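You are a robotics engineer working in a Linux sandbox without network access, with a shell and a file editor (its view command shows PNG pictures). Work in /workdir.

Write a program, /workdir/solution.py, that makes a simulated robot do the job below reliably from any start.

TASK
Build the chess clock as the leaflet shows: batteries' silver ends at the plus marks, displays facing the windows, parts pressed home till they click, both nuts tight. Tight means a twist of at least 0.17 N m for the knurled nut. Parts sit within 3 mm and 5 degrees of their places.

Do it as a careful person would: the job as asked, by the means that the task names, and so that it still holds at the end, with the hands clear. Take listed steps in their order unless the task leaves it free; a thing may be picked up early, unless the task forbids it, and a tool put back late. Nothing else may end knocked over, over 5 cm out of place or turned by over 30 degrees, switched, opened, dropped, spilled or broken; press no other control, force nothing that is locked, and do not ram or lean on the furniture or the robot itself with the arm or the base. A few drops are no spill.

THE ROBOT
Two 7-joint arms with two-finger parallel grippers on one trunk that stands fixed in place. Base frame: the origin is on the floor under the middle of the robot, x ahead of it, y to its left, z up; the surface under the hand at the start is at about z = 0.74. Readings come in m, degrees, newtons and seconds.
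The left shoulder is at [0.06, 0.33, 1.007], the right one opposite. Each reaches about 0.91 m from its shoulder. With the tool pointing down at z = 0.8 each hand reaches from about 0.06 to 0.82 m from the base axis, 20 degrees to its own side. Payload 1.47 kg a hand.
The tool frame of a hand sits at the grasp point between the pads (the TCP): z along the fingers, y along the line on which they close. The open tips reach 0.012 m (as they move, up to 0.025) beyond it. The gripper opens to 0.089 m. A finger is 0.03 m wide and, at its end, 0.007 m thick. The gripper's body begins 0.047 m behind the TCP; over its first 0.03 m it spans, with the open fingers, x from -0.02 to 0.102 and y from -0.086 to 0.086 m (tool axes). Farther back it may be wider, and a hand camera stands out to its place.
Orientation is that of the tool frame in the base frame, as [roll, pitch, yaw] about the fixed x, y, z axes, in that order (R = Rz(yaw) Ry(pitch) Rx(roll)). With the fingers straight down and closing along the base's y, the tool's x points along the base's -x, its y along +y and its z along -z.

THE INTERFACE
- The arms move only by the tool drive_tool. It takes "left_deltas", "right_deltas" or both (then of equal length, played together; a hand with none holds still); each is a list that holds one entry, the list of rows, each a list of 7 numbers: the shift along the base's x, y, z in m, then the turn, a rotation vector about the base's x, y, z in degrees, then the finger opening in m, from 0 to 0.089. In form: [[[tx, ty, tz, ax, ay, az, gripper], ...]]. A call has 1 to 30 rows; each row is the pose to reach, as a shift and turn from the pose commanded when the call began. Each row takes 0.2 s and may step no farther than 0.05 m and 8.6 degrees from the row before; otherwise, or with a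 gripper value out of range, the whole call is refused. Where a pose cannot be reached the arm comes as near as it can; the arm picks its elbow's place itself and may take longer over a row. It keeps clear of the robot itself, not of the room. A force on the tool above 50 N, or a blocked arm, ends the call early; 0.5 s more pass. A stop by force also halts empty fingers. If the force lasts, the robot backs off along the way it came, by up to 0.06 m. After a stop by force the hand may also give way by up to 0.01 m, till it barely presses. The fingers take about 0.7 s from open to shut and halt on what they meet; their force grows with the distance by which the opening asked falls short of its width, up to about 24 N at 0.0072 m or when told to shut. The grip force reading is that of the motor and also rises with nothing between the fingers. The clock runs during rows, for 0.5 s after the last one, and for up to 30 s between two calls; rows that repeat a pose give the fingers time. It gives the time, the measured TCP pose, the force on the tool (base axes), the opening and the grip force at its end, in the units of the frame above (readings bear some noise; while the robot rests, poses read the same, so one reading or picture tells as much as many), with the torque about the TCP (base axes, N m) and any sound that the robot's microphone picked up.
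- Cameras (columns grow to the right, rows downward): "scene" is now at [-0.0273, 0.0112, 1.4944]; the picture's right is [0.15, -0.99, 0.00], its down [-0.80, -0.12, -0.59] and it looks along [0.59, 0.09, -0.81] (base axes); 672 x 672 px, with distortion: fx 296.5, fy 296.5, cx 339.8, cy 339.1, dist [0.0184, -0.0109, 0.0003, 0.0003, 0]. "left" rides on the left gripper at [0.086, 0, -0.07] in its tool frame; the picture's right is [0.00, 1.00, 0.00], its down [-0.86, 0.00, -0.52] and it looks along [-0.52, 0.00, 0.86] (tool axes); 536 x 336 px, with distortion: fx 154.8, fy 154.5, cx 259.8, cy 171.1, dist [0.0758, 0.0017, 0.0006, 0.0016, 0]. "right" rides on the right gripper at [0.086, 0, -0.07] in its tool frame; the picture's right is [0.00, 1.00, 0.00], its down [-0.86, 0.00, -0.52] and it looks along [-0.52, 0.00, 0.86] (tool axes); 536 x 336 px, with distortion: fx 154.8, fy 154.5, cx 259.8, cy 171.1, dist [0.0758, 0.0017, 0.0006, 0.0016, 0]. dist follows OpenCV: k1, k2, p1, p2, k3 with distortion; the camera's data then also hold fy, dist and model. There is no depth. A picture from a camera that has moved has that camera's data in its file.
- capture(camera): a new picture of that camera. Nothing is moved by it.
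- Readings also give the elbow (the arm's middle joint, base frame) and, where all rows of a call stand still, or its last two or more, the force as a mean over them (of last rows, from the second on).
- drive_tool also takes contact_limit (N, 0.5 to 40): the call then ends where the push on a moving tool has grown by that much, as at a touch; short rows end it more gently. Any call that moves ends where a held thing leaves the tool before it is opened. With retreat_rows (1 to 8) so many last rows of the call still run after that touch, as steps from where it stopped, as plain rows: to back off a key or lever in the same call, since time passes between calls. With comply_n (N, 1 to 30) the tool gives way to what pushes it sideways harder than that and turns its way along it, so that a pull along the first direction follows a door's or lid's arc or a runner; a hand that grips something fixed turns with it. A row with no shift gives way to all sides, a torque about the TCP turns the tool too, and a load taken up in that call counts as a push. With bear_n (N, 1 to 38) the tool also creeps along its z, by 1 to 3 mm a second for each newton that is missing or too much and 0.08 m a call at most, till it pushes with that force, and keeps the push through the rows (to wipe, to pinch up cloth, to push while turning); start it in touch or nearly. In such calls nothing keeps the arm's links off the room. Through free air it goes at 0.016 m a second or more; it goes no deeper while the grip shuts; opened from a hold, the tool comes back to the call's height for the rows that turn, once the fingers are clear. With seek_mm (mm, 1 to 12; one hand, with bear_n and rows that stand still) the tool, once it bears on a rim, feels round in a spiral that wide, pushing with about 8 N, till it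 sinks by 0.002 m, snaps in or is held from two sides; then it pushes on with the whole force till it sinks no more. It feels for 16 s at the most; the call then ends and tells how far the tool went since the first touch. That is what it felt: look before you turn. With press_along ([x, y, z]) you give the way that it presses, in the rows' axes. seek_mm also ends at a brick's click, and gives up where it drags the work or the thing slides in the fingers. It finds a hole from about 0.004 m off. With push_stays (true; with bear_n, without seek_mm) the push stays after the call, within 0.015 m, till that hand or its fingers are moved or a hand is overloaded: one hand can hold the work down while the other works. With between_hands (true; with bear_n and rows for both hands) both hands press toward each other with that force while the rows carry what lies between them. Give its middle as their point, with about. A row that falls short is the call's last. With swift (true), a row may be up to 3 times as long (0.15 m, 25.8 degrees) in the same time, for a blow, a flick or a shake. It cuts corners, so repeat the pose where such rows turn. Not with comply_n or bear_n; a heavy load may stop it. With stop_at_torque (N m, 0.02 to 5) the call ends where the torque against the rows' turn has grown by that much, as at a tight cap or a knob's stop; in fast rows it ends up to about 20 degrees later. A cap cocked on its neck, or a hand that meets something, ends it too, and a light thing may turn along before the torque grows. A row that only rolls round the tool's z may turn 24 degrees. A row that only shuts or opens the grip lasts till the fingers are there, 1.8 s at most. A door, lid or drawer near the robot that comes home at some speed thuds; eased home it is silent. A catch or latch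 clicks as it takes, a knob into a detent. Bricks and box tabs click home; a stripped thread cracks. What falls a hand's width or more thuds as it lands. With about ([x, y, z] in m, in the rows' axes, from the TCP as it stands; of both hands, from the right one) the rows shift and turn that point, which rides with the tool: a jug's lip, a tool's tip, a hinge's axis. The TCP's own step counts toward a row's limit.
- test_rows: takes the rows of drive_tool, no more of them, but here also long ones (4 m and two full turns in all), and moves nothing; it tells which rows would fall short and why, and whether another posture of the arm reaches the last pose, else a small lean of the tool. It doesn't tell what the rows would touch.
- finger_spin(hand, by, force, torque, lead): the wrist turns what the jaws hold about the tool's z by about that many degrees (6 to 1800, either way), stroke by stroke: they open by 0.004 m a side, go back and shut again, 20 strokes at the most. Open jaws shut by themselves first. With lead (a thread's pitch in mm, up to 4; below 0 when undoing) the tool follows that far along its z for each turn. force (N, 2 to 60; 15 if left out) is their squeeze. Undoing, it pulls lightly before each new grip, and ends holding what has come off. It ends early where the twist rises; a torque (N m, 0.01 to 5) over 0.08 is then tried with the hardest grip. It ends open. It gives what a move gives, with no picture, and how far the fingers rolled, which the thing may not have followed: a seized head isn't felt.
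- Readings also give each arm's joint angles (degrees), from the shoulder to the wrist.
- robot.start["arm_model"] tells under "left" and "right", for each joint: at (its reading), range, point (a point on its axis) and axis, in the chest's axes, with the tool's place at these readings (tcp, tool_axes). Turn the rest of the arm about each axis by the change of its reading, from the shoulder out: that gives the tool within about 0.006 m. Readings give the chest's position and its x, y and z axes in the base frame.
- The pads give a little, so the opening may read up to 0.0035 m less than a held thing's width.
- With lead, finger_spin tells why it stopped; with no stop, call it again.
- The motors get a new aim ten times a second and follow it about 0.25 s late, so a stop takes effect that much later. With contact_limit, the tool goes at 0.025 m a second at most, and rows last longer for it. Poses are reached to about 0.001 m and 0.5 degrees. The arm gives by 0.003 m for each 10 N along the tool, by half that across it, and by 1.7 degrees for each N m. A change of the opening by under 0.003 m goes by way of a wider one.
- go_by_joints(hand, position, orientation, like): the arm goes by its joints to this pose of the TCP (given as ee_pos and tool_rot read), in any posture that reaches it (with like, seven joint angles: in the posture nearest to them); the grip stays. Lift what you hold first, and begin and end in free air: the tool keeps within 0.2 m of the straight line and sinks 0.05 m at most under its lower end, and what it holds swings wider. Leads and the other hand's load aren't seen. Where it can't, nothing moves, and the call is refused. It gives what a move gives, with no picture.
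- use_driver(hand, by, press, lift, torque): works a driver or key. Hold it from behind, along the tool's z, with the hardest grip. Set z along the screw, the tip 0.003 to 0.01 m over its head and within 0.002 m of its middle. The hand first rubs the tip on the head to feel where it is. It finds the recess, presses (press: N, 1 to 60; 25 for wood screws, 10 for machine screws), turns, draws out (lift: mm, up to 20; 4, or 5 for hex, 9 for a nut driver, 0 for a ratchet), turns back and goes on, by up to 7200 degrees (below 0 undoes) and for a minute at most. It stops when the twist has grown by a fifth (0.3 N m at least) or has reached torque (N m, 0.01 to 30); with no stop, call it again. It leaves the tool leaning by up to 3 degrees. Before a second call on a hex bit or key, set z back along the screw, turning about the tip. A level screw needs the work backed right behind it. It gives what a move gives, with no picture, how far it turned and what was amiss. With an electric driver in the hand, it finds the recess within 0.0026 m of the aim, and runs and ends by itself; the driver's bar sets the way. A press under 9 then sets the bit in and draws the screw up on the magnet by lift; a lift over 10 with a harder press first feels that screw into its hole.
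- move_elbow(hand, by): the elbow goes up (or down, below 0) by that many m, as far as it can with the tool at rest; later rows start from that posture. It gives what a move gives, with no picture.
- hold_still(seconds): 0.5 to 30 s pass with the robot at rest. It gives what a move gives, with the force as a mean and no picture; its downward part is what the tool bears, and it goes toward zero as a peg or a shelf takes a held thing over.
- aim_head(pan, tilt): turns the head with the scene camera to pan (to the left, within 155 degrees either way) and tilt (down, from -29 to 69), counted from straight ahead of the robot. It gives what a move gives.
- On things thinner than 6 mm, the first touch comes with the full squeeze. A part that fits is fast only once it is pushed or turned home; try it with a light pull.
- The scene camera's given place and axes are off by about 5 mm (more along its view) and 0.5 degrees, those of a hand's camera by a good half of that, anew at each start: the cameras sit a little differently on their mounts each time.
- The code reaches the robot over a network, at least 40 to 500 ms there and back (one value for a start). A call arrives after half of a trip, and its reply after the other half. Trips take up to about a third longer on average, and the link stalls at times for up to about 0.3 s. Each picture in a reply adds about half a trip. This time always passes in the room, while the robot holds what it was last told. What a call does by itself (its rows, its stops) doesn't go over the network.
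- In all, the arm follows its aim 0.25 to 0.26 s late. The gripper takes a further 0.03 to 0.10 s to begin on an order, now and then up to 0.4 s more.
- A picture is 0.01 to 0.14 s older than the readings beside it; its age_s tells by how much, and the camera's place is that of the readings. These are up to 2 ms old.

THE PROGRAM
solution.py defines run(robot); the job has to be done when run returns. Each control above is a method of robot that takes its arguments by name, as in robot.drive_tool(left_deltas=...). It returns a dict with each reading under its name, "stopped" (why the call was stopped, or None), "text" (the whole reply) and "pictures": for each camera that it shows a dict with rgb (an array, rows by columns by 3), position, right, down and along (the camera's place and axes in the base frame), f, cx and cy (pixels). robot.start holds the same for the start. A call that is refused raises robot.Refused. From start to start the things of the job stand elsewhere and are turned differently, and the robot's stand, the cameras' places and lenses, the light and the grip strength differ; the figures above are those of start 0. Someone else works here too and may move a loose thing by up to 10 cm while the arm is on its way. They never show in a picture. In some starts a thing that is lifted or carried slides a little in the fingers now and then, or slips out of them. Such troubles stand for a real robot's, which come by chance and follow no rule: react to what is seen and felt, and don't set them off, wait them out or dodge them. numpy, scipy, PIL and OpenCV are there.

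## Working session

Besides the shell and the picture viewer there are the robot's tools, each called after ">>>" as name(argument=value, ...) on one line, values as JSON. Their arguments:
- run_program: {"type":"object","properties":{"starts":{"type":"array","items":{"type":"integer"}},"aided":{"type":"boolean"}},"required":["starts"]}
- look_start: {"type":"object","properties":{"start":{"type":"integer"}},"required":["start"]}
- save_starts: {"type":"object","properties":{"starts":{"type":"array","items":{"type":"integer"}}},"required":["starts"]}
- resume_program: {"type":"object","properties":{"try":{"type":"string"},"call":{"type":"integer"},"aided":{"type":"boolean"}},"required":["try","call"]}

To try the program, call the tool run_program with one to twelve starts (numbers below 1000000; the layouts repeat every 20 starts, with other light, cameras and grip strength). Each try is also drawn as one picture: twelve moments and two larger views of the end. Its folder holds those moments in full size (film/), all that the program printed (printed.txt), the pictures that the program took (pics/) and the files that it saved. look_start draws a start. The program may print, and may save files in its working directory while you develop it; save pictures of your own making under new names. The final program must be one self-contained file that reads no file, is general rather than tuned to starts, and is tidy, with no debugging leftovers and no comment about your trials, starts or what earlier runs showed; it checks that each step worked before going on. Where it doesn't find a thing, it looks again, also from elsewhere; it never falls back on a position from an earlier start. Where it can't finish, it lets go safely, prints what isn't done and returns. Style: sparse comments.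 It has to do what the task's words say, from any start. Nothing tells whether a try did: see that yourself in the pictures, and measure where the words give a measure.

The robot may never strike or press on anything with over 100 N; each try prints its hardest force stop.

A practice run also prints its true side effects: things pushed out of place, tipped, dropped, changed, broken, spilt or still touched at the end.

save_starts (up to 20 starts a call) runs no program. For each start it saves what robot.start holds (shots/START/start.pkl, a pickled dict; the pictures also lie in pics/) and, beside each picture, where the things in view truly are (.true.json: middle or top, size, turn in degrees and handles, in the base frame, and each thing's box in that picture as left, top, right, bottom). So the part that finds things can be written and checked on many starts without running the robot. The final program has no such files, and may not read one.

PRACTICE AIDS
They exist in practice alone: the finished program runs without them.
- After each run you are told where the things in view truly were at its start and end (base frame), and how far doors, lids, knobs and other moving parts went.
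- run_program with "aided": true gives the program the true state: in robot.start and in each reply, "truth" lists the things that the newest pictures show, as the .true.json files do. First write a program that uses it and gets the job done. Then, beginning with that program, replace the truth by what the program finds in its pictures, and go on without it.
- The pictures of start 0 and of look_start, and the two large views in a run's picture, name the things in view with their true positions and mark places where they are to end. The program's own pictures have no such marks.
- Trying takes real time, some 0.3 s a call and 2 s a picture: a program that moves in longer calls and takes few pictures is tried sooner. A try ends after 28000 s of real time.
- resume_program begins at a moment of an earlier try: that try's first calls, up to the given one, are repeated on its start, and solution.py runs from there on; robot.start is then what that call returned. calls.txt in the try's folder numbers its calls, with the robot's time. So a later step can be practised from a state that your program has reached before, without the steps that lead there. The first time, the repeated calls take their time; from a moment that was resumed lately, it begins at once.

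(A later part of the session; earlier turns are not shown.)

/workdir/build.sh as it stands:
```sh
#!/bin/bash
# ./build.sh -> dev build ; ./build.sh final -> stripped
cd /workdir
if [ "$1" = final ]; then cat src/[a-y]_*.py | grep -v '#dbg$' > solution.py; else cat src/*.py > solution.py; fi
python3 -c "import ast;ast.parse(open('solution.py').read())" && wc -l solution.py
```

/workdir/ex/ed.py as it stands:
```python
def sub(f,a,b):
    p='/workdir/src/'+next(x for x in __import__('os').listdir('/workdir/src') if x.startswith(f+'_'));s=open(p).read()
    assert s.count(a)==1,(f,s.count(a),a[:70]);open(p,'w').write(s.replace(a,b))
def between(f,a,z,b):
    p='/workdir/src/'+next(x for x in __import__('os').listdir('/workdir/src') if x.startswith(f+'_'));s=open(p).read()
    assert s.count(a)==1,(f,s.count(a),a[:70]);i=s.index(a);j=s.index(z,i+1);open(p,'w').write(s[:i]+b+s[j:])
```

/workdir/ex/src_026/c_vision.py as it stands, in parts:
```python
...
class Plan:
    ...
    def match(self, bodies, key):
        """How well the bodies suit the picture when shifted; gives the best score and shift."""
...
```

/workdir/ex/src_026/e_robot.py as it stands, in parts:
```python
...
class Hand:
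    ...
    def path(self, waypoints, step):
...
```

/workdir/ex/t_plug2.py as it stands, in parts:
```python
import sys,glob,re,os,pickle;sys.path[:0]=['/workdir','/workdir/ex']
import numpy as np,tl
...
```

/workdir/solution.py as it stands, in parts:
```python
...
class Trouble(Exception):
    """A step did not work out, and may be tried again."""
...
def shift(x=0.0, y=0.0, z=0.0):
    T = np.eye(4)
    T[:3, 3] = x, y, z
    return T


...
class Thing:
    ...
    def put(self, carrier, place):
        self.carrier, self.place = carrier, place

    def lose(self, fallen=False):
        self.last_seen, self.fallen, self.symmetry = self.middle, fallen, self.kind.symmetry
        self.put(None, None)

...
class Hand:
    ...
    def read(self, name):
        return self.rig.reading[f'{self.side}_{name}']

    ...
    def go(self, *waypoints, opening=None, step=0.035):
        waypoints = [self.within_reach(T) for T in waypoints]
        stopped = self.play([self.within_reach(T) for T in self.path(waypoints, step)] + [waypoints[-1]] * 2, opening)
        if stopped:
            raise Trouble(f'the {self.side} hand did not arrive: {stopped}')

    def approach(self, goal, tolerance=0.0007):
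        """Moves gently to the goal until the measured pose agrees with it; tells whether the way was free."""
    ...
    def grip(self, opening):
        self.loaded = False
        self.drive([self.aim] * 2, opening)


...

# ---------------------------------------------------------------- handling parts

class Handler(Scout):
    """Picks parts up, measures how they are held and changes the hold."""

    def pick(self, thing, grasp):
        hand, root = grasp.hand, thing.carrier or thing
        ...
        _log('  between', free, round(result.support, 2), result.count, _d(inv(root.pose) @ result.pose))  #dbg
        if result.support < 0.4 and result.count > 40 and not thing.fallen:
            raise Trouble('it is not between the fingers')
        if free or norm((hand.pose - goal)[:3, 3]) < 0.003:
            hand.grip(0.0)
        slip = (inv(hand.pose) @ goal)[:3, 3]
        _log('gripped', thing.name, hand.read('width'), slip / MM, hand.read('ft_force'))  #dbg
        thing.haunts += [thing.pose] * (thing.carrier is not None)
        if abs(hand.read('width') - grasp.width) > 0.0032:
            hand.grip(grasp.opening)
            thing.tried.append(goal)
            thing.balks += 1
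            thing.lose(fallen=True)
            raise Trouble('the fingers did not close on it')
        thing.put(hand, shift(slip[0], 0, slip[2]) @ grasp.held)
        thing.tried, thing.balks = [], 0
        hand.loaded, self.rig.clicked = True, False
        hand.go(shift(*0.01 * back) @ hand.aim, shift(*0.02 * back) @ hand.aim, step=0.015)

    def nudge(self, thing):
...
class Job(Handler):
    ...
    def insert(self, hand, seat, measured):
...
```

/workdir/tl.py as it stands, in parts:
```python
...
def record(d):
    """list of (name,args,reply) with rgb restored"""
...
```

```bash
cd /workdir && cat src/f_plan.py; cat ex/shows.py
```

```text
# ---------------------------------------------------------------- choosing how to hold a part

HULL = np.array([[117, 18, -58], [117, -18, -58], [-62, 25, -80], [-62, -25, -80], [0, 68, -45], [0, -68, -45]]) * MM
CAMERA = np.array([0.086, 0, -0.07])
RELEASE = 0.004
TOUCHING, CRAMPED, AWKWARD, HOPELESS = 6, 9, 12, 90     # costs


@dataclass
class Grasp:
    cost: float
    hand: Hand = None
    tool: np.ndarray = None     # the tool's pose in the part's frame while it grips
    held: np.ndarray = None     # the part's pose in the tool's frame once it is lifted
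    width: float = 0
    opening: float = 0


def equivalents(symmetry):
    return [pose(yaw=yaw) for yaw in range(0, 360, symmetry or 15)]


def holding(kind, offset, lean):
    """The tool's pose in the part's frame; leaning fingers hold it near their lower corner."""
    aside, slope = 7 * np.sign(lean), np.radians(abs(lean))
    bite = min(kind.bite, (kind.pinch - kind.floor - 8 * np.sin(slope)) / np.cos(slope))
    back = tip_reach(kind.width * MM) - bite * MM
    return pose([offset * MM, 0, kind.pinch * MM], pitch=lean) @ shift(-aside * MM, 0, back) @ DOWN


@lru_cache(maxsize=None)
def usual_holds(kind):
    """The part's poses in the tool's frame when it is held straight, ever nearer to the finger tips."""
    return [inv(pose([0, 0, lift * MM], yaw) @ holding(kind, offset, 0)) for lift in (0, 2, 4)[:1 + 2 * (kind.bite > 3)]
            for offset in kind.offsets for yaw in range(0, 360, 180 if kind.symmetry else 45)]


def hover(kind, height):
    """How far above a seat of that height the part is lined up."""
    return max(kind.depth * MM + 0.025, 0.09 - height)


def finger_tips(tool, width):
    return carry(tool, lattice([-0.015, 0.015], [-width / 2 - 0.008, width / 2 + 0.008], [tip_reach(width)]))


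def pinches(kind, source):
    """All ways to pinch a part from above as it lies: cost, the tool's pose in the part's frame, and width."""
    down = -source[2, :3]
    axes = [UP] + [pose(yaw=yaw)[:3, 0] for yaw in range(0, 180, 90 if kind.symmetry else 30)]
    for axis, lean in product([a for a in axes if abs(a @ down) < 0.7], (0, 15, -15, 30, -30)):
        frame, across = np.eye(4), unit(np.cross(axis, down))
        frame[:3, :3] = np.stack([across, axis, np.cross(across, axis)], 1) @ pose(pitch=lean)[:3, :3]
        x, y, z = carry(inv(frame), kind.shape.points).T
        depths = z.min() + np.array([3, 4, 5, 6, 8, 10, 12, 14, 17, 20]) * MM
        for centre, tip in product(np.linspace(x.min() - 0.012, x.max() + 0.012, 25), depths):
            inset = np.minimum(0.015 - np.abs(x - centre), tip - z)
            if inset.max() < 2 * MM:
                continue
            low, high = y[inset > -0.9 * MM].min(), y[inset > -0.9 * MM].max()
            overlap = min(inset[y < low + 0.05 * MM].max(), inset[y > high - 0.05 * MM].max(), 7 * MM)
            if overlap > 2 * MM and 0.003 < high - low < 0.075:
                cost = 0.016 / overlap + abs(lean) / 8 + 6 * abs(axis @ down) + 40 * abs(centre - x.mean())
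                tool = frame @ shift(centre, (low + high) / 2, tip - tip_reach(high - low))
                yield from ((cost, tool @ turn, high - low) for turn in equivalents(180))


class Planner:
    def __init__(self, table, thing):
        self.table, self.kind, self.bodies = table, thing.kind, table.bodies(thing)
        self.width, self.symmetry, self.tried = self.kind.width * MM, thing.symmetry, thing.tried
        self.settles = thing.name not in ('timer', 'nut')
        self.points = np.concatenate([carry(T, shape.points) for shape, T in self.bodies])

    def cost(self, hand, T, opening, rise):
        """How awkward it is to come down to this pose from that far above."""
        hull = carry(T, HULL)
        if T[2, 2] > -0.65 or hull[:, 2].min() < self.table.z + 0.008:
            return np.inf
        if not (hand.reaches(T) and hand.reaches(shift(z=rise) @ T)):
            return np.inf
        gap = gripper(opening).distance(carry(inv(T), self.points))
        hull = hull[:, None, :2] - self.table.walls[:, :2] - [0.3, 0] * (hull[:, None, 2:] - self.table.z)
        beyond = hull[..., 0][np.abs(hull[..., 1]) < 0.02].max(initial=-1)
        repeats = sum(norm((T - U)[:3, 3]) < 0.006 and np.abs(T - U).max() < 0.2 for U in self.tried)
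        return (max(0, 1 - gap / 0.008) ** 2 * 3 + max(0, -gap) * 5000 + max(0, beyond + 0.02) * 150 + 4 * repeats
                + ((hand.posture(T)[3] - 180) / 150) ** 4 / 2)

    def placing(self, hand, held, width, seats, spare=0.012):
        """The cost and pose of the best of these equally good seats, with that much headroom to spare."""
        lowest, options = finger_tips(inv(held), width)[:, 2].min() / MM, [(np.inf, seats[0])]
        for short, seat in product({0, self.kind.short}, seats):
            if lowest + short > self.kind.floor - 2:
                tool = shift(z=short * MM) @ seat @ inv(held)
                rise = hover(self.kind, seat[2, 3] - self.table.z) - short * MM + spare
                options.append((short / 3 + self.cost(hand, tool, width + RELEASE, rise), seat))
        return min(options, key=first)

    def picking(self, hand, source, tool):
        """A part that is barely in reach is gripped askew; most parts settle between the pads as they lift."""
        options = [Grasp(np.inf)]
        for turn in equivalents(self.symmetry):
            for askew in (0, 3, -3, 6, -6, 9, -9):
                gripping = turn @ turned(tool, [np.radians(askew), 0, 0], UP * self.kind.pinch * MM)
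                eye = carry(source @ gripping, CAMERA)
                blind = cast(self.bodies, eye, carry(source, [UP * self.kind.pinch * MM]) - eye)[0][0] < 1
                for play in (0.016, 0.008):
                    opening = self.width + play
                    cost = self.cost(hand, source @ gripping, opening, 0.1) + 0.008 / play + 2 * blind
                    cost += abs(askew) * (0.5 if self.settles else 2)
                    options.append(Grasp(cost, hand, gripping, inv(tool), self.width, opening))
                if np.isfinite(options[-1].cost):
                    break
        return min(options, key=lambda grasp: grasp.cost)

    def best(self, hands, source, seats, leans=(0, 8, -8, 16, -16, 26, -26, 36, -36)):
        """The best grasp for a part that stands upright."""
        best = Grasp(np.inf)
        turns = equivalents(180 if self.kind.symmetry == 360 else 360)
        for lean, hand, offset, turn in product(leans, hands, self.kind.offsets, turns):
            tool = turn @ holding(self.kind, offset, lean)
            cost = abs(lean) / 6 + abs(offset) / 30
            if cost < best.cost:
                cost += self.placing(hand, inv(tool), self.width, seats)[0]
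            if cost < best.cost:
                grasp = self.picking(hand, source, tool)
                grasp.cost += cost + norm(source[:3, 3] - hand.shoulder)
                best = min(best, grasp, key=lambda g: g.cost)
        return best

    def free_holds(self, held, width):
        """The usual holds, deepest first, that are left to the other hand while one holds the part like this."""
        points, holds = gripper(width).points[::3], usual_holds(self.kind)
        for part, margin in ((points[:, 2] > 0, 0.0015), (points[:, 2] < -0.02, 0.007)):
            near = carry(inv(held), points[part])
            holds = [T for T in holds if gripper(self.width).distance(carry(T, near)) > margin]
        return holds

    def rescue(self, hands, source, seats):
        """The best grasp for a part in any attitude: to fit it, else to hand it over, else to get it clear."""
        best = Grasp(np.inf)
        for cost, tool, width in sorted(pinches(self.kind, source), key=first):
            if cost > best.cost:
                break
            T, tips = source @ tool, finger_tips(source @ tool, width)
            if tips[:, 2].min() < self.table.z + 0.0007:
                continue
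            for hand, other in (hands, hands[::-1]):
                onward = self.placing(hand, inv(tool), width, seats[::1 + len(seats) // 6])[0]
                if onward > AWKWARD and cost + AWKWARD < best.cost:
                    holds = self.free_holds(inv(tool), width)[:4]
                    handed = [self.placing(other, held, self.width, seats[:2])[0] for held in holds]
                    onward = AWKWARD + (min(6, *handed) if holds else AWKWARD)
                if cost + onward < best.cost and cast(self.bodies, T[:3, 3], tips - T[:3, 3])[0].min() > 1.02:
                    for play in (0.012, 0.006):
                        total = cost + onward + 2 * self.cost(hand, T, width + play + 0.002, 0.08) + 0.008 / play
                        best = min(best, Grasp(total, hand, tool, inv(tool), width, width + play), key=lambda g: g.cost)
        return best

    def slides(self, source, way):
        """The moves that are open to a part in this direction, each with a cost for how hemmed in it then is."""
        shape = self.kind.shape
        outline = carry(source, shape.points[::3]) + 0.001 * UP
        obstacles = self.points[self.points[:, 2] > max(outline[:, 2].min(), self.table.z) + 0.0015]
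        for move in np.outer(np.linspace(0.005, 0.1, 20), way):
            overlap = -min(s.distance(carry(inv(T), outline + move)) for s, T in self.bodies)
            if overlap > 0.0012 or self.table.inland(outline + move).min() < 0.02:
                return
            near = carry(inv(source), obstacles - move)
            yield np.sqrt(((near > shape.low - 0.02) & (near < shape.high + 0.02)).all(1).sum()) + 30 * norm(move), move

    def shoves(self, hands, source):
        """Pushes with shut fingers that move a hemmed-in part: cost, hand, the tool's first pose, and the move."""
        outline, middle = carry(source, self.kind.shape.points), carry(source, self.kind.shape.middle)
        bottom, level = max(outline[:, 2].min(), self.table.z), source[:, np.abs(source[2, :3]).argmin()]
        heights = (0.0012, 0.0092)[:1 + int(outline[:, 2].max() > bottom + 0.012)]
        for yaw in np.degrees(np.arctan2(level[1], level[0])) + np.arange(0, 360, 30):
            way = pose(yaw=yaw)[:3, 0]
            behind = middle + way * (((outline - middle) @ way).min() - 0.01)
            slides = list(self.slides(source, way))[1::3]
            for hand, turn, aside, height in product(hands * bool(slides), (90, -90), (0, 0.01, -0.01), heights):
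                T = pose([*behind[:2], bottom + height + tip_reach(0)], yaw + turn) @ shift(aside) @ DOWN
                effort = 0
                for cost, move in [(np.inf, 0 * way)] + slides:
                    effort = max(effort, self.cost(hand, shift(*move) @ T, 0, 0.08))
                    if effort > TOUCHING:
                        break
                    yield cost + effort + 100 * (abs(aside) + height), hand, T, move


"""python3 ex/shows.py RUNDIR tagregex from to [cols] [size]: overlays saved by _show"""
import sys,re,pickle;sys.path[:0]=['/workdir']
import tl,cv2,numpy as np
def shows(d,cur=False):
    G={'__name__':'__main__'};exec(tl.src() if cur else open(d+'/solution.py').read(),G);rec=tl.record(d);f=open(d+'/shows.pkl','rb');out=[]
    B=lambda l:[(G['KINDS'][n].shape,T) for n,T in l]
    try:
        while True:
            n,vn,tag,given,mount,rob,b,o=pickle.load(f)
            v=G['View'](list(rec[vn][2]['pictures'].values())[0],mount,[(G['gripper'](w),T) for w,T in rob]);v.given=given
            out.append((n,tag,v,B(b),B(o),[x[0] for x in b]))
    except EOFError:pass
    return G,out
if __name__=='__main__':
    a=sys.argv;ims=[];S=int(a[6]) if len(a)>6 else 380
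    for d in a[1].split(','):
      G,out=shows(d)
      for n,tag,v,b,o,names in out:
        if re.search(a[2],tag+':'+names[0]) and int(a[3])<=n<=int(a[4]):
            sz=max(tl.overlay(G,v,b,o,k=1).shape[:2]);im=tl.overlay(G,v,b,o,k=max(2,min(8,S//sz)))
            if max(im.shape)>S:im=cv2.resize(im,None,fx=S/max(im.shape),fy=S/max(im.shape),interpolation=cv2.INTER_AREA)
            im=im.copy();cv2.putText(im,f'{n} {tag}',(2,14),0,.5,(255,255,0),1);ims.append(im)
    tl.save('a',tl.grid(ims,int(a[5]) if len(a)>5 else 4))
```

```bash
cd /workdir && cat > ex/t_w.py <<'E'
import sys,re;sys.path[:0]=['/workdir']
import tl,numpy as np,collections
R=collections.defaultdict(list)
for d in sys.argv[1:]:
    try: rec=tl.record(d)
    except Exception as e: print(d,e);continue
    for l in open(d+'/log.txt'):
        m=re.match(r'\[(\d+)\] gripped (.*?) (0\.\d+) ',l)
        if m:
            n=int(m[1]);name=m[2]
            for k in (n,n+1):
                if k>=len(rec):continue
                c=rec[k]
                if c[0]!='drive_tool':continue
                side='left' if 'left_deltas' in c[1] else 'right'
                rows=c[1][side+'_deltas'][0]
                if rows[-1][2]>0.012 and rows[-1][6]==0:
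                    R[name].append((c[2][side+'_mean force'][2],d[-12:],k,c[2][side+'_ft_torque']));break
for n,v in R.items():
    v.sort();print(n,len(v),[(a,b,c) for a,b,c,_ in v[:3]],'max',v[-1][0])
E
OMP_NUM_THREADS=1 timeout 550 python3 ex/t_w.py keep/028/* keep/026/* 2>&1 | cut -c1-220
```

```text
buzzer 44 [(-5.88, '8/028_start6', 131), (-0.45, '26_start1039', 72), (-0.36, '8/028_start5', 101)] max 0.61
timer 13 [(-0.28, '26_start1027', 99), (-0.24, '26_start1030', 144), (-0.21, '26_start1028', 151)] max 0.31
battery 26 [(-0.41, '26_start1027', 148), (-0.35, '26_start1039', 166), (-0.27, '26_start1049', 153)] max 0.12
display 25 [(-0.45, '26_start1049', 201), (-0.38, '26_start1039', 196), (-0.33, '26_start1030', 222)] max 0.36
long panel 12 [(-0.4, '26_start1052', 355), (-0.32, '26_start1020', 246), (-0.21, '26_start1042', 249)] max 0.14
window panel 12 [(-0.26, '26_start1030', 262), (-0.17, '26_start1049', 242), (-0.14, '26_start1039', 270)] max 0.27
short panel 25 [(-0.52, '26_start1020', 330), (-0.31, '26_start1039', 319), (-0.26, '26_start1042', 294)] max 0.22
top panel 14 [(-1.13, '26_start1028', 361), (-0.96, '26_start1039', 353), (-0.81, '26_start1052', 490)] max -0.36
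nut 27 [(-0.56, '26_start1030', 391), (-0.5, '26_start1039', 380), (-0.44, '26_start1023', 485)] max 0.27
white button 12 [(-0.22, '26_start1028', 450), (-0.19, '26_start1039', 466), (-0.1, '26_start1021', 484)] max 0.22
black button 12 [(-0.38, '26_start1049', 459), (-0.33, '26_start1027', 437), (-0.14, '26_start1023', 545)] max 0.5
yellow button 12 [(-0.3, '26_start1030', 464), (-0.14, '26_start1020', 524), (-0.12, '26_start1049', 483)] max 0.33
red button 12 [(-0.24, '26_start1030', 482), (-0.11, '26_start1039', 524), (-0.05, '26_start1027', 473)] max 0.3
```

```bash
cd /workdir && python3 - <<'E'
import sys
sys.path.insert(0,'/workdir/ex')
from ed import *
sub('h',"""        if abs(hand.read('width') - grasp.width) > 0.0032:
            hand.grip(grasp.opening)
            thing.tried.append(goal)
            thing.balks += 1
            thing.lose(fallen=True)
            raise Trouble('the fingers did not close on it')
        thing.put(hand, shift(slip[0], 0, slip[2]) @ grasp.held)
        thing.tried, thing.balks = [], 0
        hand.loaded, self.rig.clicked = True, False
        hand.go(shift(*0.01 * back) @ hand.aim, shift(*0.02 * back) @ hand.aim, step=0.015)
""","""        caught, low = abs(hand.read('width') - grasp.width) < 0.0032, hand.aim
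        if caught:
            thing.put(hand, shift(slip[0], 0, slip[2]) @ grasp.held)
            hand.loaded, self.rig.clicked = True, False
            hand.go(shift(*0.01 * back) @ low, shift(*0.02 * back) @ low, step=0.015)
            if -hand.read('mean force')[2] < HEAVIEST:
                thing.tried, thing.balks = [], 0
                return
            hand.approach(low, np.inf)
        hand.grip(grasp.opening)
        thing.tried.append(goal)
        thing.balks += 1
        thing.lose(fallen=True)
        raise Trouble('something else came up with it' if caught else 'the fingers did not close on it')
""")
sub('h',"""# ---------------------------------------------------------------- handling parts

""","""# ---------------------------------------------------------------- handling parts

HEAVIEST = 2.5      # N; no single part weighs as much


""")
E
./build.sh final; awk 'length>120' solution.py | wc -l; python3 -m pyflakes solution.py 2>&1 | head; python3 -c "import solution; print('ok')"; grep -n "_log\|_show\|_true\|dbg\|open(" solution.py; rm -rf ex/src_029; cp -r src ex/src_029; cp solution.py ex/final_029.py; grep -n "#" solution.py | cut -c1-130
```

```text
1913 solution.py
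0
python3.13: No module named pyflakes
ok
26:# ---------------------------------------------------------------- poses (4 x 4 matrices)
90:# ---------------------------------------------------------------- solid models
209:# ---------------------------------------------------------------- the kit
210:# Each origin is the middle of the underside. The board's x points from the windows to the studs.
290:# ---------------------------------------------------------------- pictures
430:# ---------------------------------------------------------------- fitting models to edges
475:    support: float      # the share of the outline that lies on an edge
516:# ---------------------------------------------------------------- finding a part in any attitude
560:# ---------------------------------------------------------------- what is on the table
566:    symmetry: int = 360     # the turn after which it looks the same; 0 if round
567:    width: float = 0        # mm between the pads
568:    pinch: float = 0        # mm from its underside up to where it is held
569:    bite: float = 0         # mm that the finger tips reach beyond that
570:    floor: float = 0        # mm from its underside up to the lowest place for a finger
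571:    depth: float = 0        # mm from first touching its place to being home
572:    offsets: tuple = (0,)   # mm along it where it may be held
573:    short: float = 0        # mm short of home where it stays by itself if let go
867:# ---------------------------------------------------------------- the robot
1045:# ---------------------------------------------------------------- choosing how to hold a part
1050:TOUCHING, CRAMPED, AWKWARD, HOPELESS = 6, 9, 12, 90     # costs
1057:    tool: np.ndarray = None     # the tool's pose in the part's frame while it grips
1058:    held: np.ndarray = None     # the part's pose in the tool's frame once it is lifted
1235:# ---------------------------------------------------------------- looking around
1433:# ---------------------------------------------------------------- handling parts
1435:HEAVIEST = 2.5      # N; no single part weighs as much
1631:# ---------------------------------------------------------------- the job
1633:# The leaflet's steps: part, seat on the board in mm, and turn.
1642:MISSES = 3                  # failed attempts at its seat after which a part is picked up afresh
1643:THREAD, PITCH = 6, 1.0      # mm
1644:TWISTS = (0.24, 0.24, 0.24, 0.21, 0.21, 0.19)   # N m; less where the fingers slip on the knurl
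```

>>> run_program(starts=[1044,1046,1051,1053,1054,1055,1056,1057,1058,1059,1060,1062])

```text
start 1044: the program ran to its end; ended at 1437 s after 535 calls; force stops 0; side effects: none; picture: runs/029_start1044/film.png
truly, at the start (base frame, m): window panel middle [0.603, 0.34, 0.769], turned -128.0 degrees; long panel middle [0.642, 0.309, 0.769], turned -128.0 degrees; short panel middle [0.595, 0.412, 0.769], turned -128.0 degrees; short panel middle [0.531, 0.33, 0.769], turned -128.0 degrees; top panel middle [0.549, -0.284, 0.749], turned -176.0 degrees; timer module middle [0.453, 0.194, 0.747], turned -83.0 degrees; buzzer middle [0.485, -0.033, 0.748], turned 95.0 degrees; battery middle [0.38, 0.569, 0.747], turned 25.0 degrees; display module middle [0.391, 0.309, 0.762], turned -89.0 degrees; battery middle [0.328, 0.275, 0.747], turned -51.0 degrees; display module middle [0.392, 0.223, 0.762], turned -89.0 degrees; knurled nut middle [0.376, -0.043, 0.746], turned -54.0 degrees; knurled nut middle [0.477, -0.074, 0.746], turned 57.0 degrees; large button middle [0.617, -0.08, 0.748], turned 128.0 degrees; large button middle [0.572, -0.134, 0.748], turned -77.0 degrees; small button middle [0.45, 0.123, 0.748], turned 20.0 degrees
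truly, at the end (base frame, m): window panel middle [0.496, 0.101, 0.775], turned 91.0 degrees; short panel middle [0.538, 0.015, 0.775], turned -179.0 degrees; top panel middle [0.536, 0.102, 0.809], turned -89.0 degrees; display module middle [0.506, 0.056, 0.771], turned -89.0 degrees; display module middle [0.504, 0.145, 0.771], turned -89.0 degrees; knurled nut middle [0.574, 0.189, 0.811], turned -65.0 degrees; knurled nut middle [0.577, 0.015, 0.811], turned 62.0 degrees; large button middle [0.534, 0.153, 0.815], turned 160.0 degrees; large button middle [0.537, 0.049, 0.815], turned -31.0 degrees; small button middle [0.505, 0.101, 0.815], turned -173.0 degrees; small button middle [0.565, 0.102, 0.815], turned 125.0 degrees; battery holder middle [0.385, 0.45, 0.743], turned -90.0 degrees; display holder middle [0.391, 0.266, 0.744], turned -89.0 degrees
The buzzer: it is not where it was.
The clock is built.

start 1046: the program ran to its end; ended at 741 s after 293 calls; force stops 0; side effects: clk cell0 is still touched; picture: runs/029_start1046/film.png
truly, at the start (base frame, m): window panel middle [0.734, 0.325, 0.769], turned -93.0 degrees; long panel middle [0.783, 0.323, 0.769], turned -93.0 degrees; short panel middle [0.686, 0.38, 0.769], turned -93.0 degrees; short panel middle [0.681, 0.276, 0.769], turned -93.0 degrees; top panel middle [0.739, -0.226, 0.749], turned 117.0 degrees; timer module middle [0.532, -0.267, 0.747], turned 165.0 degrees; buzzer middle [0.462, -0.386, 0.748], turned 125.0 degrees; battery middle [0.573, 0.548, 0.747], turned -59.0 degrees; display module middle [0.562, 0.3, 0.762], turned -91.0 degrees; battery middle [0.599, 0.43, 0.747], turned 7.0 degrees; display module middle [0.561, 0.214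, 0.762], turned -91.0 degrees; knurled nut middle [0.551, -0.133, 0.746], turned 168.0 degrees; knurled nut middle [0.473, -0.201, 0.746], turned -31.0 degrees; large button middle [0.545, -0.05, 0.748], turned 122.0 degrees; large button middle [0.607, -0.197, 0.748], turned 98.0 degrees; small button middle [0.452, -0.006, 0.748], turned 65.0 degrees
truly, at the end (base frame, m): window panel middle [0.734, 0.325, 0.769], turned -93.0 degrees; long panel middle [0.783, 0.323, 0.769], turned -93.0 degrees; short panel middle [0.686, 0.38, 0.769], turned -93.0 degrees; short panel middle [0.681, 0.276, 0.769], turned -93.0 degrees; top panel middle [0.739, -0.226, 0.749], turned 117.0 degrees; timer module middle [0.635, 0.037, 0.76], turned -89.0 degrees; buzzer middle [0.635, 0.075, 0.761], turned 90.0 degrees; display module middle [0.562, 0.3, 0.762], turned -91.0 degrees; battery middle [0.662, 0.093, 0.759], turned -90.0 degrees; display module middle [0.561, 0.214, 0.762], turned -91.0 degrees; knurled nut middle [0.551, -0.133, 0.746], turned 168.0 degrees; knurled nut middle [0.473, -0.201, 0.746], turned -31.0 degrees; large button middle [0.545, -0.05, 0.748], turned 122.0 degrees; large button middle [0.607, -0.197, 0.748], turned 98.0 degrees; small button middle [0.452, -0.006, 0.748], turned 65.0 degrees; small button middle [0.442, -0.273, 0.748], turned 155.0 degrees
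The timer: it has left the fingers.
The battery: it has left the fingers.
Stopped at the battery: it is nowhere to be seen. Not fitted: battery, display, display, long panel, window panel, short panel, short panel, top panel, nut, nut, white button, black button, yellow button, red button

start 1051: the program ran to its end; ended at 1511 s after 551 calls; force stops 0; side effects: none; picture: runs/029_start1051/film.png
truly, at the start (base frame, m): window panel middle [0.51, 0.269, 0.769], turned -99.0 degrees; long panel middle [0.56, 0.261, 0.769], turned -99.0 degrees; short panel middle [0.469, 0.328, 0.769], turned -99.0 degrees; short panel middle [0.453, 0.226, 0.769], turned -99.0 degrees; top panel middle [0.69, -0.319, 0.749], turned 93.0 degrees; timer module middle [0.285, -0.021, 0.747], turned 82.0 degrees; buzzer middle [0.562, -0.112, 0.748], turned 18.0 degrees; battery middle [0.529, 0.115, 0.747], turned -165.0 degrees; display module middle [0.321, 0.144, 0.762], turned -85.0 degrees; battery middle [0.445, 0.086, 0.747], turned -161.0 degrees; display module middle [0.329, 0.059, 0.762], turned -85.0 degrees; knurled nut middle [0.359, -0.235, 0.746], turned -129.0 degrees; knurled nut middle [0.336, -0.532, 0.746], turned 94.0 degrees; large button middle [0.396, -0.085, 0.748], turned -145.0 degrees; large button middle [0.568, -0.178, 0.748], turned 168.0 degrees; small button middle [0.469, -0.227, 0.748], turned 84.0 degrees
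truly, at the end (base frame, m): window panel middle [0.445, -0.05, 0.775], turned 90.0 degrees; short panel middle [0.484, -0.137, 0.775], turned 180.0 degrees; top panel middle [0.485, -0.05, 0.809], turned -90.0 degrees; display module middle [0.454, -0.095, 0.771], turned -91.0 degrees; display module middle [0.454, -0.007, 0.771], turned -90.0 degrees; knurled nut middle [0.525, 0.036, 0.811], turned 157.0 degrees; knurled nut middle [0.524, -0.138, 0.811], turned 130.0 degrees; large button middle [0.485, 0.001, 0.815], turned -40.0 degrees; large button middle [0.484, -0.103, 0.815], turned -117.0 degrees; small button middle [0.454, -0.05, 0.815], turned 68.0 degrees; small button middle [0.514, -0.051, 0.815], turned -166.0 degrees; battery holder middle [0.335, 0.3, 0.743], turned -90.0 degrees; panel rack middle [0.51, 0.269, 0.748], turned -99.0 degrees
The buzzer: it did not enter.
The clock is built.

start 1053: the program ran to its end; ended at 1395 s after 492 calls; force stops 0; side effects: none; picture: runs/029_start1053/film.png
truly, at the start (base frame, m): window panel middle [0.732, 0.313, 0.769], turned -101.0 degrees; long panel middle [0.781, 0.304, 0.769], turned -101.0 degrees; short panel middle [0.692, 0.374, 0.769], turned -101.0 degrees; short panel middle [0.673, 0.272, 0.769], turned -101.0 degrees; top panel middle [0.777, -0.11, 0.749], turned -96.0 degrees; timer module middle [0.536, -0.36, 0.747], turned 107.0 degrees; buzzer middle [0.477, 0.037, 0.748], turned -126.0 degrees; battery middle [0.574, 0.401, 0.747], turned 45.0 degrees; display module middle [0.497, 0.197, 0.762], turned -101.0 degrees; battery middle [0.452, 0.309, 0.747], turned -100.0 degrees; display module middle [0.48, 0.113, 0.762], turned -101.0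 degrees; knurled nut middle [0.478, -0.13, 0.746], turned -101.0 degrees; knurled nut middle [0.605, -0.267, 0.746], turned 27.0 degrees; large button middle [0.466, -0.289, 0.748], turned 172.0 degrees; large button middle [0.528, 0.032, 0.748], turned -30.0 degrees; small button middle [0.48, -0.083, 0.748], turned -46.0 degrees
truly, at the end (base frame, m): window panel middle [0.595, 0.049, 0.775], turned 92.0 degrees; short panel middle [0.637, -0.036, 0.775], turned -178.0 degrees; top panel middle [0.634, 0.051, 0.809], turned -88.0 degrees; display module middle [0.605, 0.005, 0.771], turned -88.0 degrees; display module middle [0.602, 0.093, 0.771], turned -88.0 degrees; knurled nut middle [0.671, 0.138, 0.811], turned -107.0 degrees; knurled nut middle [0.677, -0.036, 0.811], turned 28.0 degrees; large button middle [0.632, 0.102, 0.815], turned -158.0 degrees; large button middle [0.636, -0.002, 0.815], turned -58.0 degrees; small button middle [0.604, 0.049, 0.815], turned -74.0 degrees; small button middle [0.664, 0.051, 0.815], turned -32.0 degrees; battery holder middle [0.485, 0.4, 0.743], turned -90.0 degrees
The clock is built.

start 1054: the program ran to its end; ended at 1276 s after 489 calls; force stops 0; side effects: none; picture: runs/029_start1054/film.png
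truly, at the start (base frame, m): window panel middle [0.572, 0.259, 0.769], turned -98.0 degrees; long panel middle [0.622, 0.252, 0.769], turned -98.0 degrees; short panel middle [0.53, 0.317, 0.769], turned -98.0 degrees; short panel middle [0.516, 0.214, 0.769], turned -98.0 degrees; top panel middle [0.66, -0.193, 0.749], turned -90.0 degrees; timer module middle [0.335, 0.017, 0.747], turned -94.0 degrees; buzzer middle [0.46, -0.302, 0.748], turned 41.0 degrees; battery middle [0.412, -0.031, 0.747], turned -101.0 degrees; display module middle [0.391, 0.184, 0.762], turned -90.0 degrees; battery middle [0.447, 0.267, 0.747], turned -102.0 degrees; display module middle [0.391, 0.098, 0.762], turned -90.0 degrees; knurled nut middle [0.47, -0.235, 0.746], turned 111.0 degrees; knurled nut middle [0.548, -0.331, 0.746], turned -2.0 degrees; large button middle [0.46, -0.142, 0.748], turned -35.0 degrees; large button middle [0.403, -0.365, 0.748], turned 92.0 degrees; small button middle [0.578, -0.369, 0.748], turned 179.0 degrees
truly, at the end (base frame, m): window panel middle [0.497, 0.0, 0.775], turned -90.0 degrees; long panel middle [0.575, -0.001, 0.775], turned -90.0 degrees; short panel middle [0.536, -0.086, 0.775], turned 180.0 degrees; short panel middle [0.536, 0.086, 0.775], turned 0.0 degrees; top panel middle [0.536, -0.001, 0.809], turned -90.0 degrees; timer module middle [0.536, -0.014, 0.759], turned -90.0 degrees; buzzer middle [0.536, 0.024, 0.761], turned 90.0 degrees; battery middle [0.563, -0.042, 0.759], turned -91.0 degrees; display module middle [0.506, -0.044, 0.771], turned -90.0 degrees; battery middle [0.564, 0.042, 0.759], turned -90.0 degrees; display module middle [0.506, 0.044, 0.771], turned -90.0 degrees; knurled nut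 middle [0.576, 0.087, 0.811], turned 41.0 degrees; knurled nut middle [0.576, -0.087, 0.811], turned 33.0 degrees; large button middle [0.536, 0.052, 0.815], turned -5.0 degrees; large button middle [0.536, -0.052, 0.815], turned 151.0 degrees; small button middle [0.506, 0.0, 0.815], turned 178.0 degrees
The buzzer: it is not where it was.
The buzzer: it is not where it was.
The clock is built.

start 1055: the program ran to its end; ended at 1361 s after 514 calls; force stops 0; side effects: none; picture: runs/029_start1055/film.png
truly, at the start (base frame, m): window panel middle [0.489, 0.19, 0.769], turned -72.0 degrees; long panel middle [0.536, 0.206, 0.769], turned -72.0 degrees; short panel middle [0.425, 0.224, 0.769], turned -72.0 degrees; short panel middle [0.458, 0.125, 0.769], turned -72.0 degrees; top panel middle [0.609, -0.201, 0.749], turned 89.0 degrees; timer module middle [0.372, -0.103, 0.747], turned 82.0 degrees; buzzer middle [0.613, -0.428, 0.748], turned -3.0 degrees; battery middle [0.535, 0.38, 0.747], turned 109.0 degrees; display module middle [0.344, 0.166, 0.762], turned -88.0 degrees; battery middle [0.326, -0.002, 0.747], turned -51.0 degrees; display module middle [0.347, 0.08, 0.762], turned -88.0 degrees; knurled nut middle [0.351, -0.343, 0.746], turned 161.0 degrees; knurled nut middle [0.305, -0.345, 0.746], turned 9.0 degrees; large button middle [0.62, -0.341, 0.748], turned 111.0 degrees; large button middle [0.494, -0.354, 0.748], turned -159.0 degrees; small button middle [0.301, -0.184, 0.748], turned 98.0 degrees
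truly, at the end (base frame, m): window panel middle [0.446, -0.048, 0.775], turned -91.0 degrees; long panel middle [0.524, -0.051, 0.775], turned -91.0 degrees; short panel middle [0.483, -0.136, 0.775], turned -1.0 degrees; short panel middle [0.487, 0.037, 0.775], turned -1.0 degrees; top panel middle [0.485, -0.049, 0.809], turned -91.0 degrees; timer module middle [0.484, -0.063, 0.759], turned 89.0 degrees; buzzer middle [0.485, -0.025, 0.761], turned 88.0 degrees; battery middle [0.511, -0.092, 0.759], turned -92.0 degrees; display module middle [0.453, -0.093, 0.771], turned -92.0 degrees; battery middle [0.513, -0.008, 0.759], turned -91.0 degrees; display module middle [0.455, -0.004, 0.771], turned -91.0 degrees; knurled nut middle [0.522, -0.137, 0.811], turned -169.0 degrees; knurled nut middle [0.526, 0.037, 0.811], turned 102.0 degrees; large button middle [0.486, 0.003, 0.815], turned -176.0 degrees; large button middle [0.483, -0.101, 0.815], turned -100.0 degrees; small button middle [0.454, -0.049, 0.815], turned 66.0 degrees
The clock is built.

start 1056: the program ran to its end; ended at 1586 s after 563 calls; force stops 0; side effects: none; picture: runs/029_start1056/film.png
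truly, at the start (base frame, m): window panel middle [0.613, 0.314, 0.769], turned -108.0 degrees; long panel middle [0.661, 0.299, 0.769], turned -108.0 degrees; short panel middle [0.581, 0.379, 0.769], turned -108.0 degrees; short panel middle [0.55, 0.28, 0.769], turned -108.0 degrees; top panel middle [0.638, -0.184, 0.749], turned -112.0 degrees; timer module middle [0.707, 0.11, 0.747], turned -151.0 degrees; buzzer middle [0.53, -0.455, 0.748], turned 172.0 degrees; battery middle [0.383, 0.231, 0.747], turned -87.0 degrees; display module middle [0.453, 0.222, 0.762], turned -72.0 degrees; battery middle [0.441, 0.462, 0.747], turned -12.0 degrees; display module middle [0.479, 0.14, 0.762], turned -72.0 degrees; knurled nut middle [0.373, -0.251, 0.746], turned 1.0 degrees; knurled nut middle [0.439, -0.148, 0.746], turned -12.0 degrees; large button middle [0.448, -0.29, 0.748], turned -134.0 degrees; large button middle [0.518, -0.113, 0.748], turned -124.0 degrees; small button middle [0.511, -0.061, 0.748], turned -28.0 degrees
truly, at the end (base frame, m): window panel middle [0.545, 0.048, 0.775], turned 92.0 degrees; long panel middle [0.623, 0.05, 0.775], turned 92.0 degrees; short panel middle [0.587, -0.036, 0.775], turned -178.0 degrees; top panel middle [0.585, 0.051, 0.809], turned -88.0 degrees; display module middle [0.555, 0.005, 0.771], turned -88.0 degrees; display module middle [0.552, 0.093, 0.772], turned -88.0 degrees; knurled nut middle [0.627, -0.035, 0.811], turned 19.0 degrees; knurled nut middle [0.621, 0.138, 0.811], turned -30.0 degrees; large button middle [0.582, 0.102, 0.815], turned -73.0 degrees; large button middle [0.586, -0.002, 0.815], turned -108.0 degrees; small button middle [0.554, 0.049, 0.815], turned -26.0 degrees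; small button middle [0.614, 0.051, 0.815], turned 74.0 degrees; battery holder middle [0.435, 0.4, 0.743], turned -90.0 degrees
The display: it has left the fingers.
The long panel: it has left the fingers.
The clock is built.

start 1057: the program ran to its end; ended at 1420 s after 542 calls; force stops 0; side effects: none; picture: runs/029_start1057/film.png
truly, at the start (base frame, m): window panel middle [0.614, 0.172, 0.769], turned -96.0 degrees; long panel middle [0.664, 0.166, 0.769], turned -96.0 degrees; short panel middle [0.57, 0.229, 0.769], turned -96.0 degrees; short panel middle [0.559, 0.126, 0.769], turned -96.0 degrees; top panel middle [0.662, -0.447, 0.749], turned 153.0 degrees; timer module middle [0.479, -0.02, 0.747], turned 101.0 degrees; buzzer middle [0.572, -0.236, 0.748], turned -120.0 degrees; battery middle [0.418, -0.078, 0.747], turned -95.0 degrees; display module middle [0.446, 0.137, 0.762], turned -70.0 degrees; battery middle [0.418, 0.223, 0.747], turned 113.0 degrees; display module middle [0.476, 0.057, 0.762], turned -70.0 degrees; knurled nut middle [0.508, -0.276, 0.746], turned 75.0 degrees; knurled nut middle [0.438, -0.379, 0.746], turned -166.0 degrees; large button middle [0.466, -0.135, 0.748], turned 106.0 degrees; large button middle [0.51, -0.49, 0.748], turned -169.0 degrees; small button middle [0.445, -0.426, 0.748], turned -127.0 degrees
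truly, at the end (base frame, m): window panel middle [0.546, -0.053, 0.775], turned -90.0 degrees; short panel middle [0.586, -0.138, 0.775], turned 1.0 degrees; short panel middle [0.585, 0.034, 0.775], turned 1.0 degrees; top panel middle [0.586, -0.053, 0.809], turned -89.0 degrees; display module middle [0.556, -0.096, 0.771], turned -89.0 degrees; display module middle [0.555, -0.008, 0.771], turned -90.0 degrees; knurled nut middle [0.626, -0.138, 0.811], turned 78.0 degrees; knurled nut middle [0.625, 0.036, 0.811], turned 170.0 degrees; large button middle [0.585, 0.0, 0.815], turned 136.0 degrees; large button middle [0.586, -0.104, 0.815], turned -93.0 degrees; small button middle [0.555, -0.052, 0.815], turned -112.0 degrees; small button middle [0.615, -0.052, 0.815], turned 129.0 degrees; battery holder middle [0.435, 0.3, 0.743], turned -90.0 degrees
The clock is built.

start 1058: the program ran to its end; ended at 1474 s after 538 calls; force stops 0; side effects: none; picture: runs/029_start1058/film.png
truly, at the start (base frame, m): window panel middle [0.638, 0.16, 0.769], turned -74.0 degrees; long panel middle [0.686, 0.174, 0.769], turned -74.0 degrees; short panel middle [0.576, 0.196, 0.769], turned -74.0 degrees; short panel middle [0.605, 0.096, 0.769], turned -74.0 degrees; top panel middle [0.377, -0.308, 0.749], turned -86.0 degrees; timer module middle [0.376, -0.042, 0.747], turned 120.0 degrees; buzzer middle [0.434, -0.44, 0.748], turned -125.0 degrees; battery middle [0.506, 0.085, 0.747], turned -3.0 degrees; display module middle [0.418, 0.142, 0.762], turned -86.0 degrees; battery middle [0.392, -0.143, 0.747], turned 131.0 degrees; display module middle [0.425, 0.056, 0.762], turned -86.0 degrees; knurled nut middle [0.496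, -0.315, 0.746], turned -50.0 degrees; knurled nut middle [0.367, -0.537, 0.746], turned 77.0 degrees; large button middle [0.649, -0.467, 0.748], turned 47.0 degrees; large button middle [0.754, -0.374, 0.748], turned 40.0 degrees; small button middle [0.613, -0.004, 0.748], turned -137.0 degrees
truly, at the end (base frame, m): window panel middle [0.496, -0.098, 0.775], turned -90.0 degrees; long panel middle [0.574, -0.097, 0.775], turned -90.0 degrees; short panel middle [0.535, -0.184, 0.775], turned -1.0 degrees; short panel middle [0.536, -0.012, 0.775], turned 0.0 degrees; top panel middle [0.535, -0.098, 0.809], turned -90.0 degrees; timer module middle [0.535, -0.112, 0.759], turned 90.0 degrees; buzzer middle [0.535, -0.074, 0.761], turned 180.0 degrees; battery middle [0.563, -0.056, 0.759], turned -91.0 degrees; display module middle [0.505, -0.142, 0.771], turned -90.0 degrees; battery middle [0.562, -0.14, 0.759], turned -91.0 degrees; display module middle [0.505, -0.054, 0.771], turned -90.0 degrees; knurled nut middle [0.575, -0.011, 0.811], turned 42.0 degrees; knurled nut middle [0.575, -0.185, 0.811], turned 121.0 degrees; large button middle [0.535, -0.046, 0.815], turned 90.0 degrees; large button middle [0.535, -0.15, 0.815], turned 99.0 degrees; small button middle [0.505, -0.098, 0.815], turned -138.0 degrees
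The clock is built.

start 1059: the program ran to its end; ended at 1520 s after 562 calls; force stops 0; side effects: none; picture: runs/029_start1059/film.png
truly, at the start (base frame, m): window panel middle [0.659, 0.256, 0.769], turned -98.0 degrees; long panel middle [0.709, 0.248, 0.769], turned -98.0 degrees; short panel middle [0.618, 0.314, 0.769], turned -98.0 degrees; short panel middle [0.602, 0.211, 0.769], turned -98.0 degrees; top panel middle [0.671, -0.455, 0.749], turned -160.0 degrees; timer module middle [0.767, -0.3, 0.747], turned -56.0 degrees; buzzer middle [0.501, -0.128, 0.748], turned -55.0 degrees; battery middle [0.571, 0.118, 0.747], turned -150.0 degrees; display module middle [0.493, 0.177, 0.762], turned -101.0 degrees; battery middle [0.772, 0.032, 0.747], turned 179.0 degrees; display module middle [0.476, 0.092, 0.762], turned -101.0 degrees; knurled nut middle [0.477, -0.305, 0.746], turned 39.0 degrees; knurled nut middle [0.523, -0.388, 0.746], turned 95.0 degrees; large button middle [0.594, -0.309, 0.748], turned -133.0 degrees; large button middle [0.684, -0.21, 0.748], turned 43.0 degrees; small button middle [0.515, -0.232, 0.748], turned -151.0 degrees
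truly, at the end (base frame, m): window panel middle [0.593, -0.049, 0.775], turned 91.0 degrees; long panel middle [0.672, -0.049, 0.775], turned 91.0 degrees; short panel middle [0.634, -0.134, 0.775], turned -179.0 degrees; top panel middle [0.633, -0.048, 0.809], turned -89.0 degrees; display module middle [0.603, -0.092, 0.771], turned -89.0 degrees; display module middle [0.602, -0.004, 0.771], turned -89.0 degrees; knurled nut middle [0.672, 0.039, 0.811], turned 43.0 degrees; knurled nut middle [0.674, -0.135, 0.811], turned -10.0 degrees; large button middle [0.632, 0.004, 0.815], turned -72.0 degrees; large button middle [0.633, -0.1, 0.815], turned 134.0 degrees; small button middle [0.603, -0.048, 0.815], turned -165.0 degrees; small button middle [0.663, -0.048, 0.815], turned 125.0 degrees; battery holder middle [0.485, 0.3, 0.743], turned -90.0 degrees
The display: it has left the fingers.
The nut: it is not between the fingers.
The nut: it is not where it was.
The clock is built.

start 1060: the program ran to its end; ended at 1054 s after 464 calls; force stops 0; side effects: none; picture: runs/029_start1060/film.png
truly, at the start (base frame, m): window panel middle [0.575, 0.405, 0.769], turned -106.0 degrees; long panel middle [0.623, 0.391, 0.769], turned -106.0 degrees; short panel middle [0.541, 0.469, 0.769], turned -106.0 degrees; short panel middle [0.512, 0.369, 0.769], turned -106.0 degrees; top panel middle [0.553, -0.177, 0.749], turned -131.0 degrees; timer module middle [0.602, -0.32, 0.747], turned -145.0 degrees; buzzer middle [0.41, 0.296, 0.748], turned -109.0 degrees; battery middle [0.399, 0.242, 0.747], turned -91.0 degrees; display module middle [0.332, 0.336, 0.762], turned -96.0 degrees; battery middle [0.414, 0.557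, 0.747], turned 112.0 degrees; display module middle [0.323, 0.251, 0.762], turned -96.0 degrees; knurled nut middle [0.38, -0.126, 0.746], turned -55.0 degrees; knurled nut middle [0.391, -0.344, 0.746], turned 54.0 degrees; large button middle [0.401, 0.083, 0.748], turned 116.0 degrees; large button middle [0.652, 0.122, 0.748], turned -139.0 degrees; small button middle [0.398, 0.014, 0.748], turned 22.0 degrees
truly, at the end (base frame, m): window panel middle [0.575, 0.407, 0.775], turned -106.0 degrees; long panel middle [0.525, 0.1, 0.775], turned 90.0 degrees; short panel middle [0.541, 0.469, 0.769], turned -106.0 degrees; short panel middle [0.512, 0.369, 0.769], turned -106.0 degrees; top panel middle [0.553, -0.177, 0.749], turned -131.0 degrees; timer module middle [0.486, 0.087, 0.759], turned -89.0 degrees; buzzer middle [0.486, 0.125, 0.761], turned 179.0 degrees; battery middle [0.513, 0.143, 0.759], turned -90.0 degrees; display module middle [0.456, 0.056, 0.771], turned -90.0 degrees; battery middle [0.514, 0.059, 0.759], turned -90.0 degrees; display module middle [0.456, 0.145, 0.771], turned -90.0 degrees; knurled nut middle [0.38, -0.126, 0.746], turned -55.0 degrees; knurled nut middle [0.391, -0.344, 0.746], turned 54.0 degrees; large button middle [0.401, 0.083, 0.748], turned 116.0 degrees; large button middle [0.652, 0.122, 0.748], turned -139.0 degrees; small button middle [0.398, 0.014, 0.748], turned 22.0 degrees
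The battery: it has left the fingers.
The window panel: it has left the fingers.
Stopped at the window panel: it is nowhere to be seen. Not fitted: window panel, short panel, short panel, top panel, nut, nut, white button, black button, yellow button, red button

start 1062: the program ran to its end; ended at 1692 s after 630 calls; force stops 0; side effects: none; picture: runs/029_start1062/film.png
truly, at the start (base frame, m): window panel middle [0.721, 0.281, 0.769], turned -76.0 degrees; long panel middle [0.77, 0.293, 0.769], turned -76.0 degrees; short panel middle [0.66, 0.32, 0.769], turned -76.0 degrees; short panel middle [0.685, 0.219, 0.769], turned -76.0 degrees; top panel middle [0.802, -0.186, 0.749], turned -4.0 degrees; timer module middle [0.707, -0.086, 0.747], turned 14.0 degrees; buzzer middle [0.73, 0.047, 0.748], turned 133.0 degrees; battery middle [0.498, 0.302, 0.747], turned 160.0 degrees; display module middle [0.469, 0.197, 0.762], turned -83.0 degrees; battery middle [0.513, 0.024, 0.747], turned 118.0 degrees; display module middle [0.479, 0.111, 0.762], turned -83.0 degrees; knurled nut middle [0.457, -0.287, 0.746], turned -121.0 degrees; knurled nut middle [0.476, -0.358, 0.746], turned -117.0 degrees; large button middle [0.519, -0.109, 0.748], turned 136.0 degrees; large button middle [0.43, -0.111, 0.748], turned -63.0 degrees; small button middle [0.533, -0.43, 0.748], turned 29.0 degrees
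truly, at the end (base frame, m): window panel middle [0.599, 0.05, 0.775], turned -90.0 degrees; short panel middle [0.637, -0.036, 0.775], turned 0.0 degrees; top panel middle [0.638, 0.049, 0.809], turned -90.0 degrees; display module middle [0.607, 0.006, 0.771], turned -90.0 degrees; display module middle [0.608, 0.094, 0.771], turned -91.0 degrees; knurled nut middle [0.678, 0.137, 0.811], turned -90.0 degrees; knurled nut middle [0.677, -0.037, 0.811], turned -62.0 degrees; large button middle [0.638, 0.102, 0.815], turned 121.0 degrees; large button middle [0.637, -0.002, 0.815], turned -34.0 degrees; small button middle [0.608, 0.05, 0.815], turned 43.0 degrees; small button middle [0.668, 0.05, 0.815], turned -74.0 degrees; battery holder middle [0.485, 0.4, 0.743], turned -90.0 degrees
The buzzer: it has left the fingers.
The clock is built.
```

```bash
cd /workdir && mkdir -p keep/029 && cp -r runs/029_* keep/029/ && ls keep/029/029_start1046 keep/029/029_start1046/film; ls keep/029/029_start1046/pics | wc -l; grep -n "left the tool\|thud" keep/029/029_start1046/calls.txt | cut -c1-200; sed -n '205,232p' keep/029/029_start1046/calls.txt | cut -c1-160
```

```text
keep/029/029_start1046:
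calls.txt
film
film.png
pics
printed.txt
solution.py

keep/029/029_start1046/film:
00_0s.png
01_28s.png
02_72s.png
03_105s.png
04_126s.png
05_165s.png
06_247s.png
07_311s.png
08_368s.png
09_463s.png
10_642s.png
11_741s.png
160
205 514.5 s drive_tool
206 515.5 s drive_tool
207 517.2 s drive_tool
208 518.4 s drive_tool
209 520.0 s drive_tool
210 525.2 s drive_tool
211 527.5 s drive_tool
212 527.6 s capture
213 533.2 s drive_tool
214 535.8 s drive_tool
215 535.9 s capture
216 538.6 s drive_tool
217 540.5 s drive_tool
218 541.7 s drive_tool
219 542.9 s drive_tool
220 544.1 s drive_tool
221 545.4 s drive_tool
222 546.6 s drive_tool
223 546.7 s capture
224 548.5 s drive_tool
225 549.9 s drive_tool
226 550.0 s capture
227 554.8 s drive_tool
228 556.1 s drive_tool
229 559.5 s drive_tool
230 562.3 s drive_tool
231 562.4 s capture
232 564.6 s drive_tool
```

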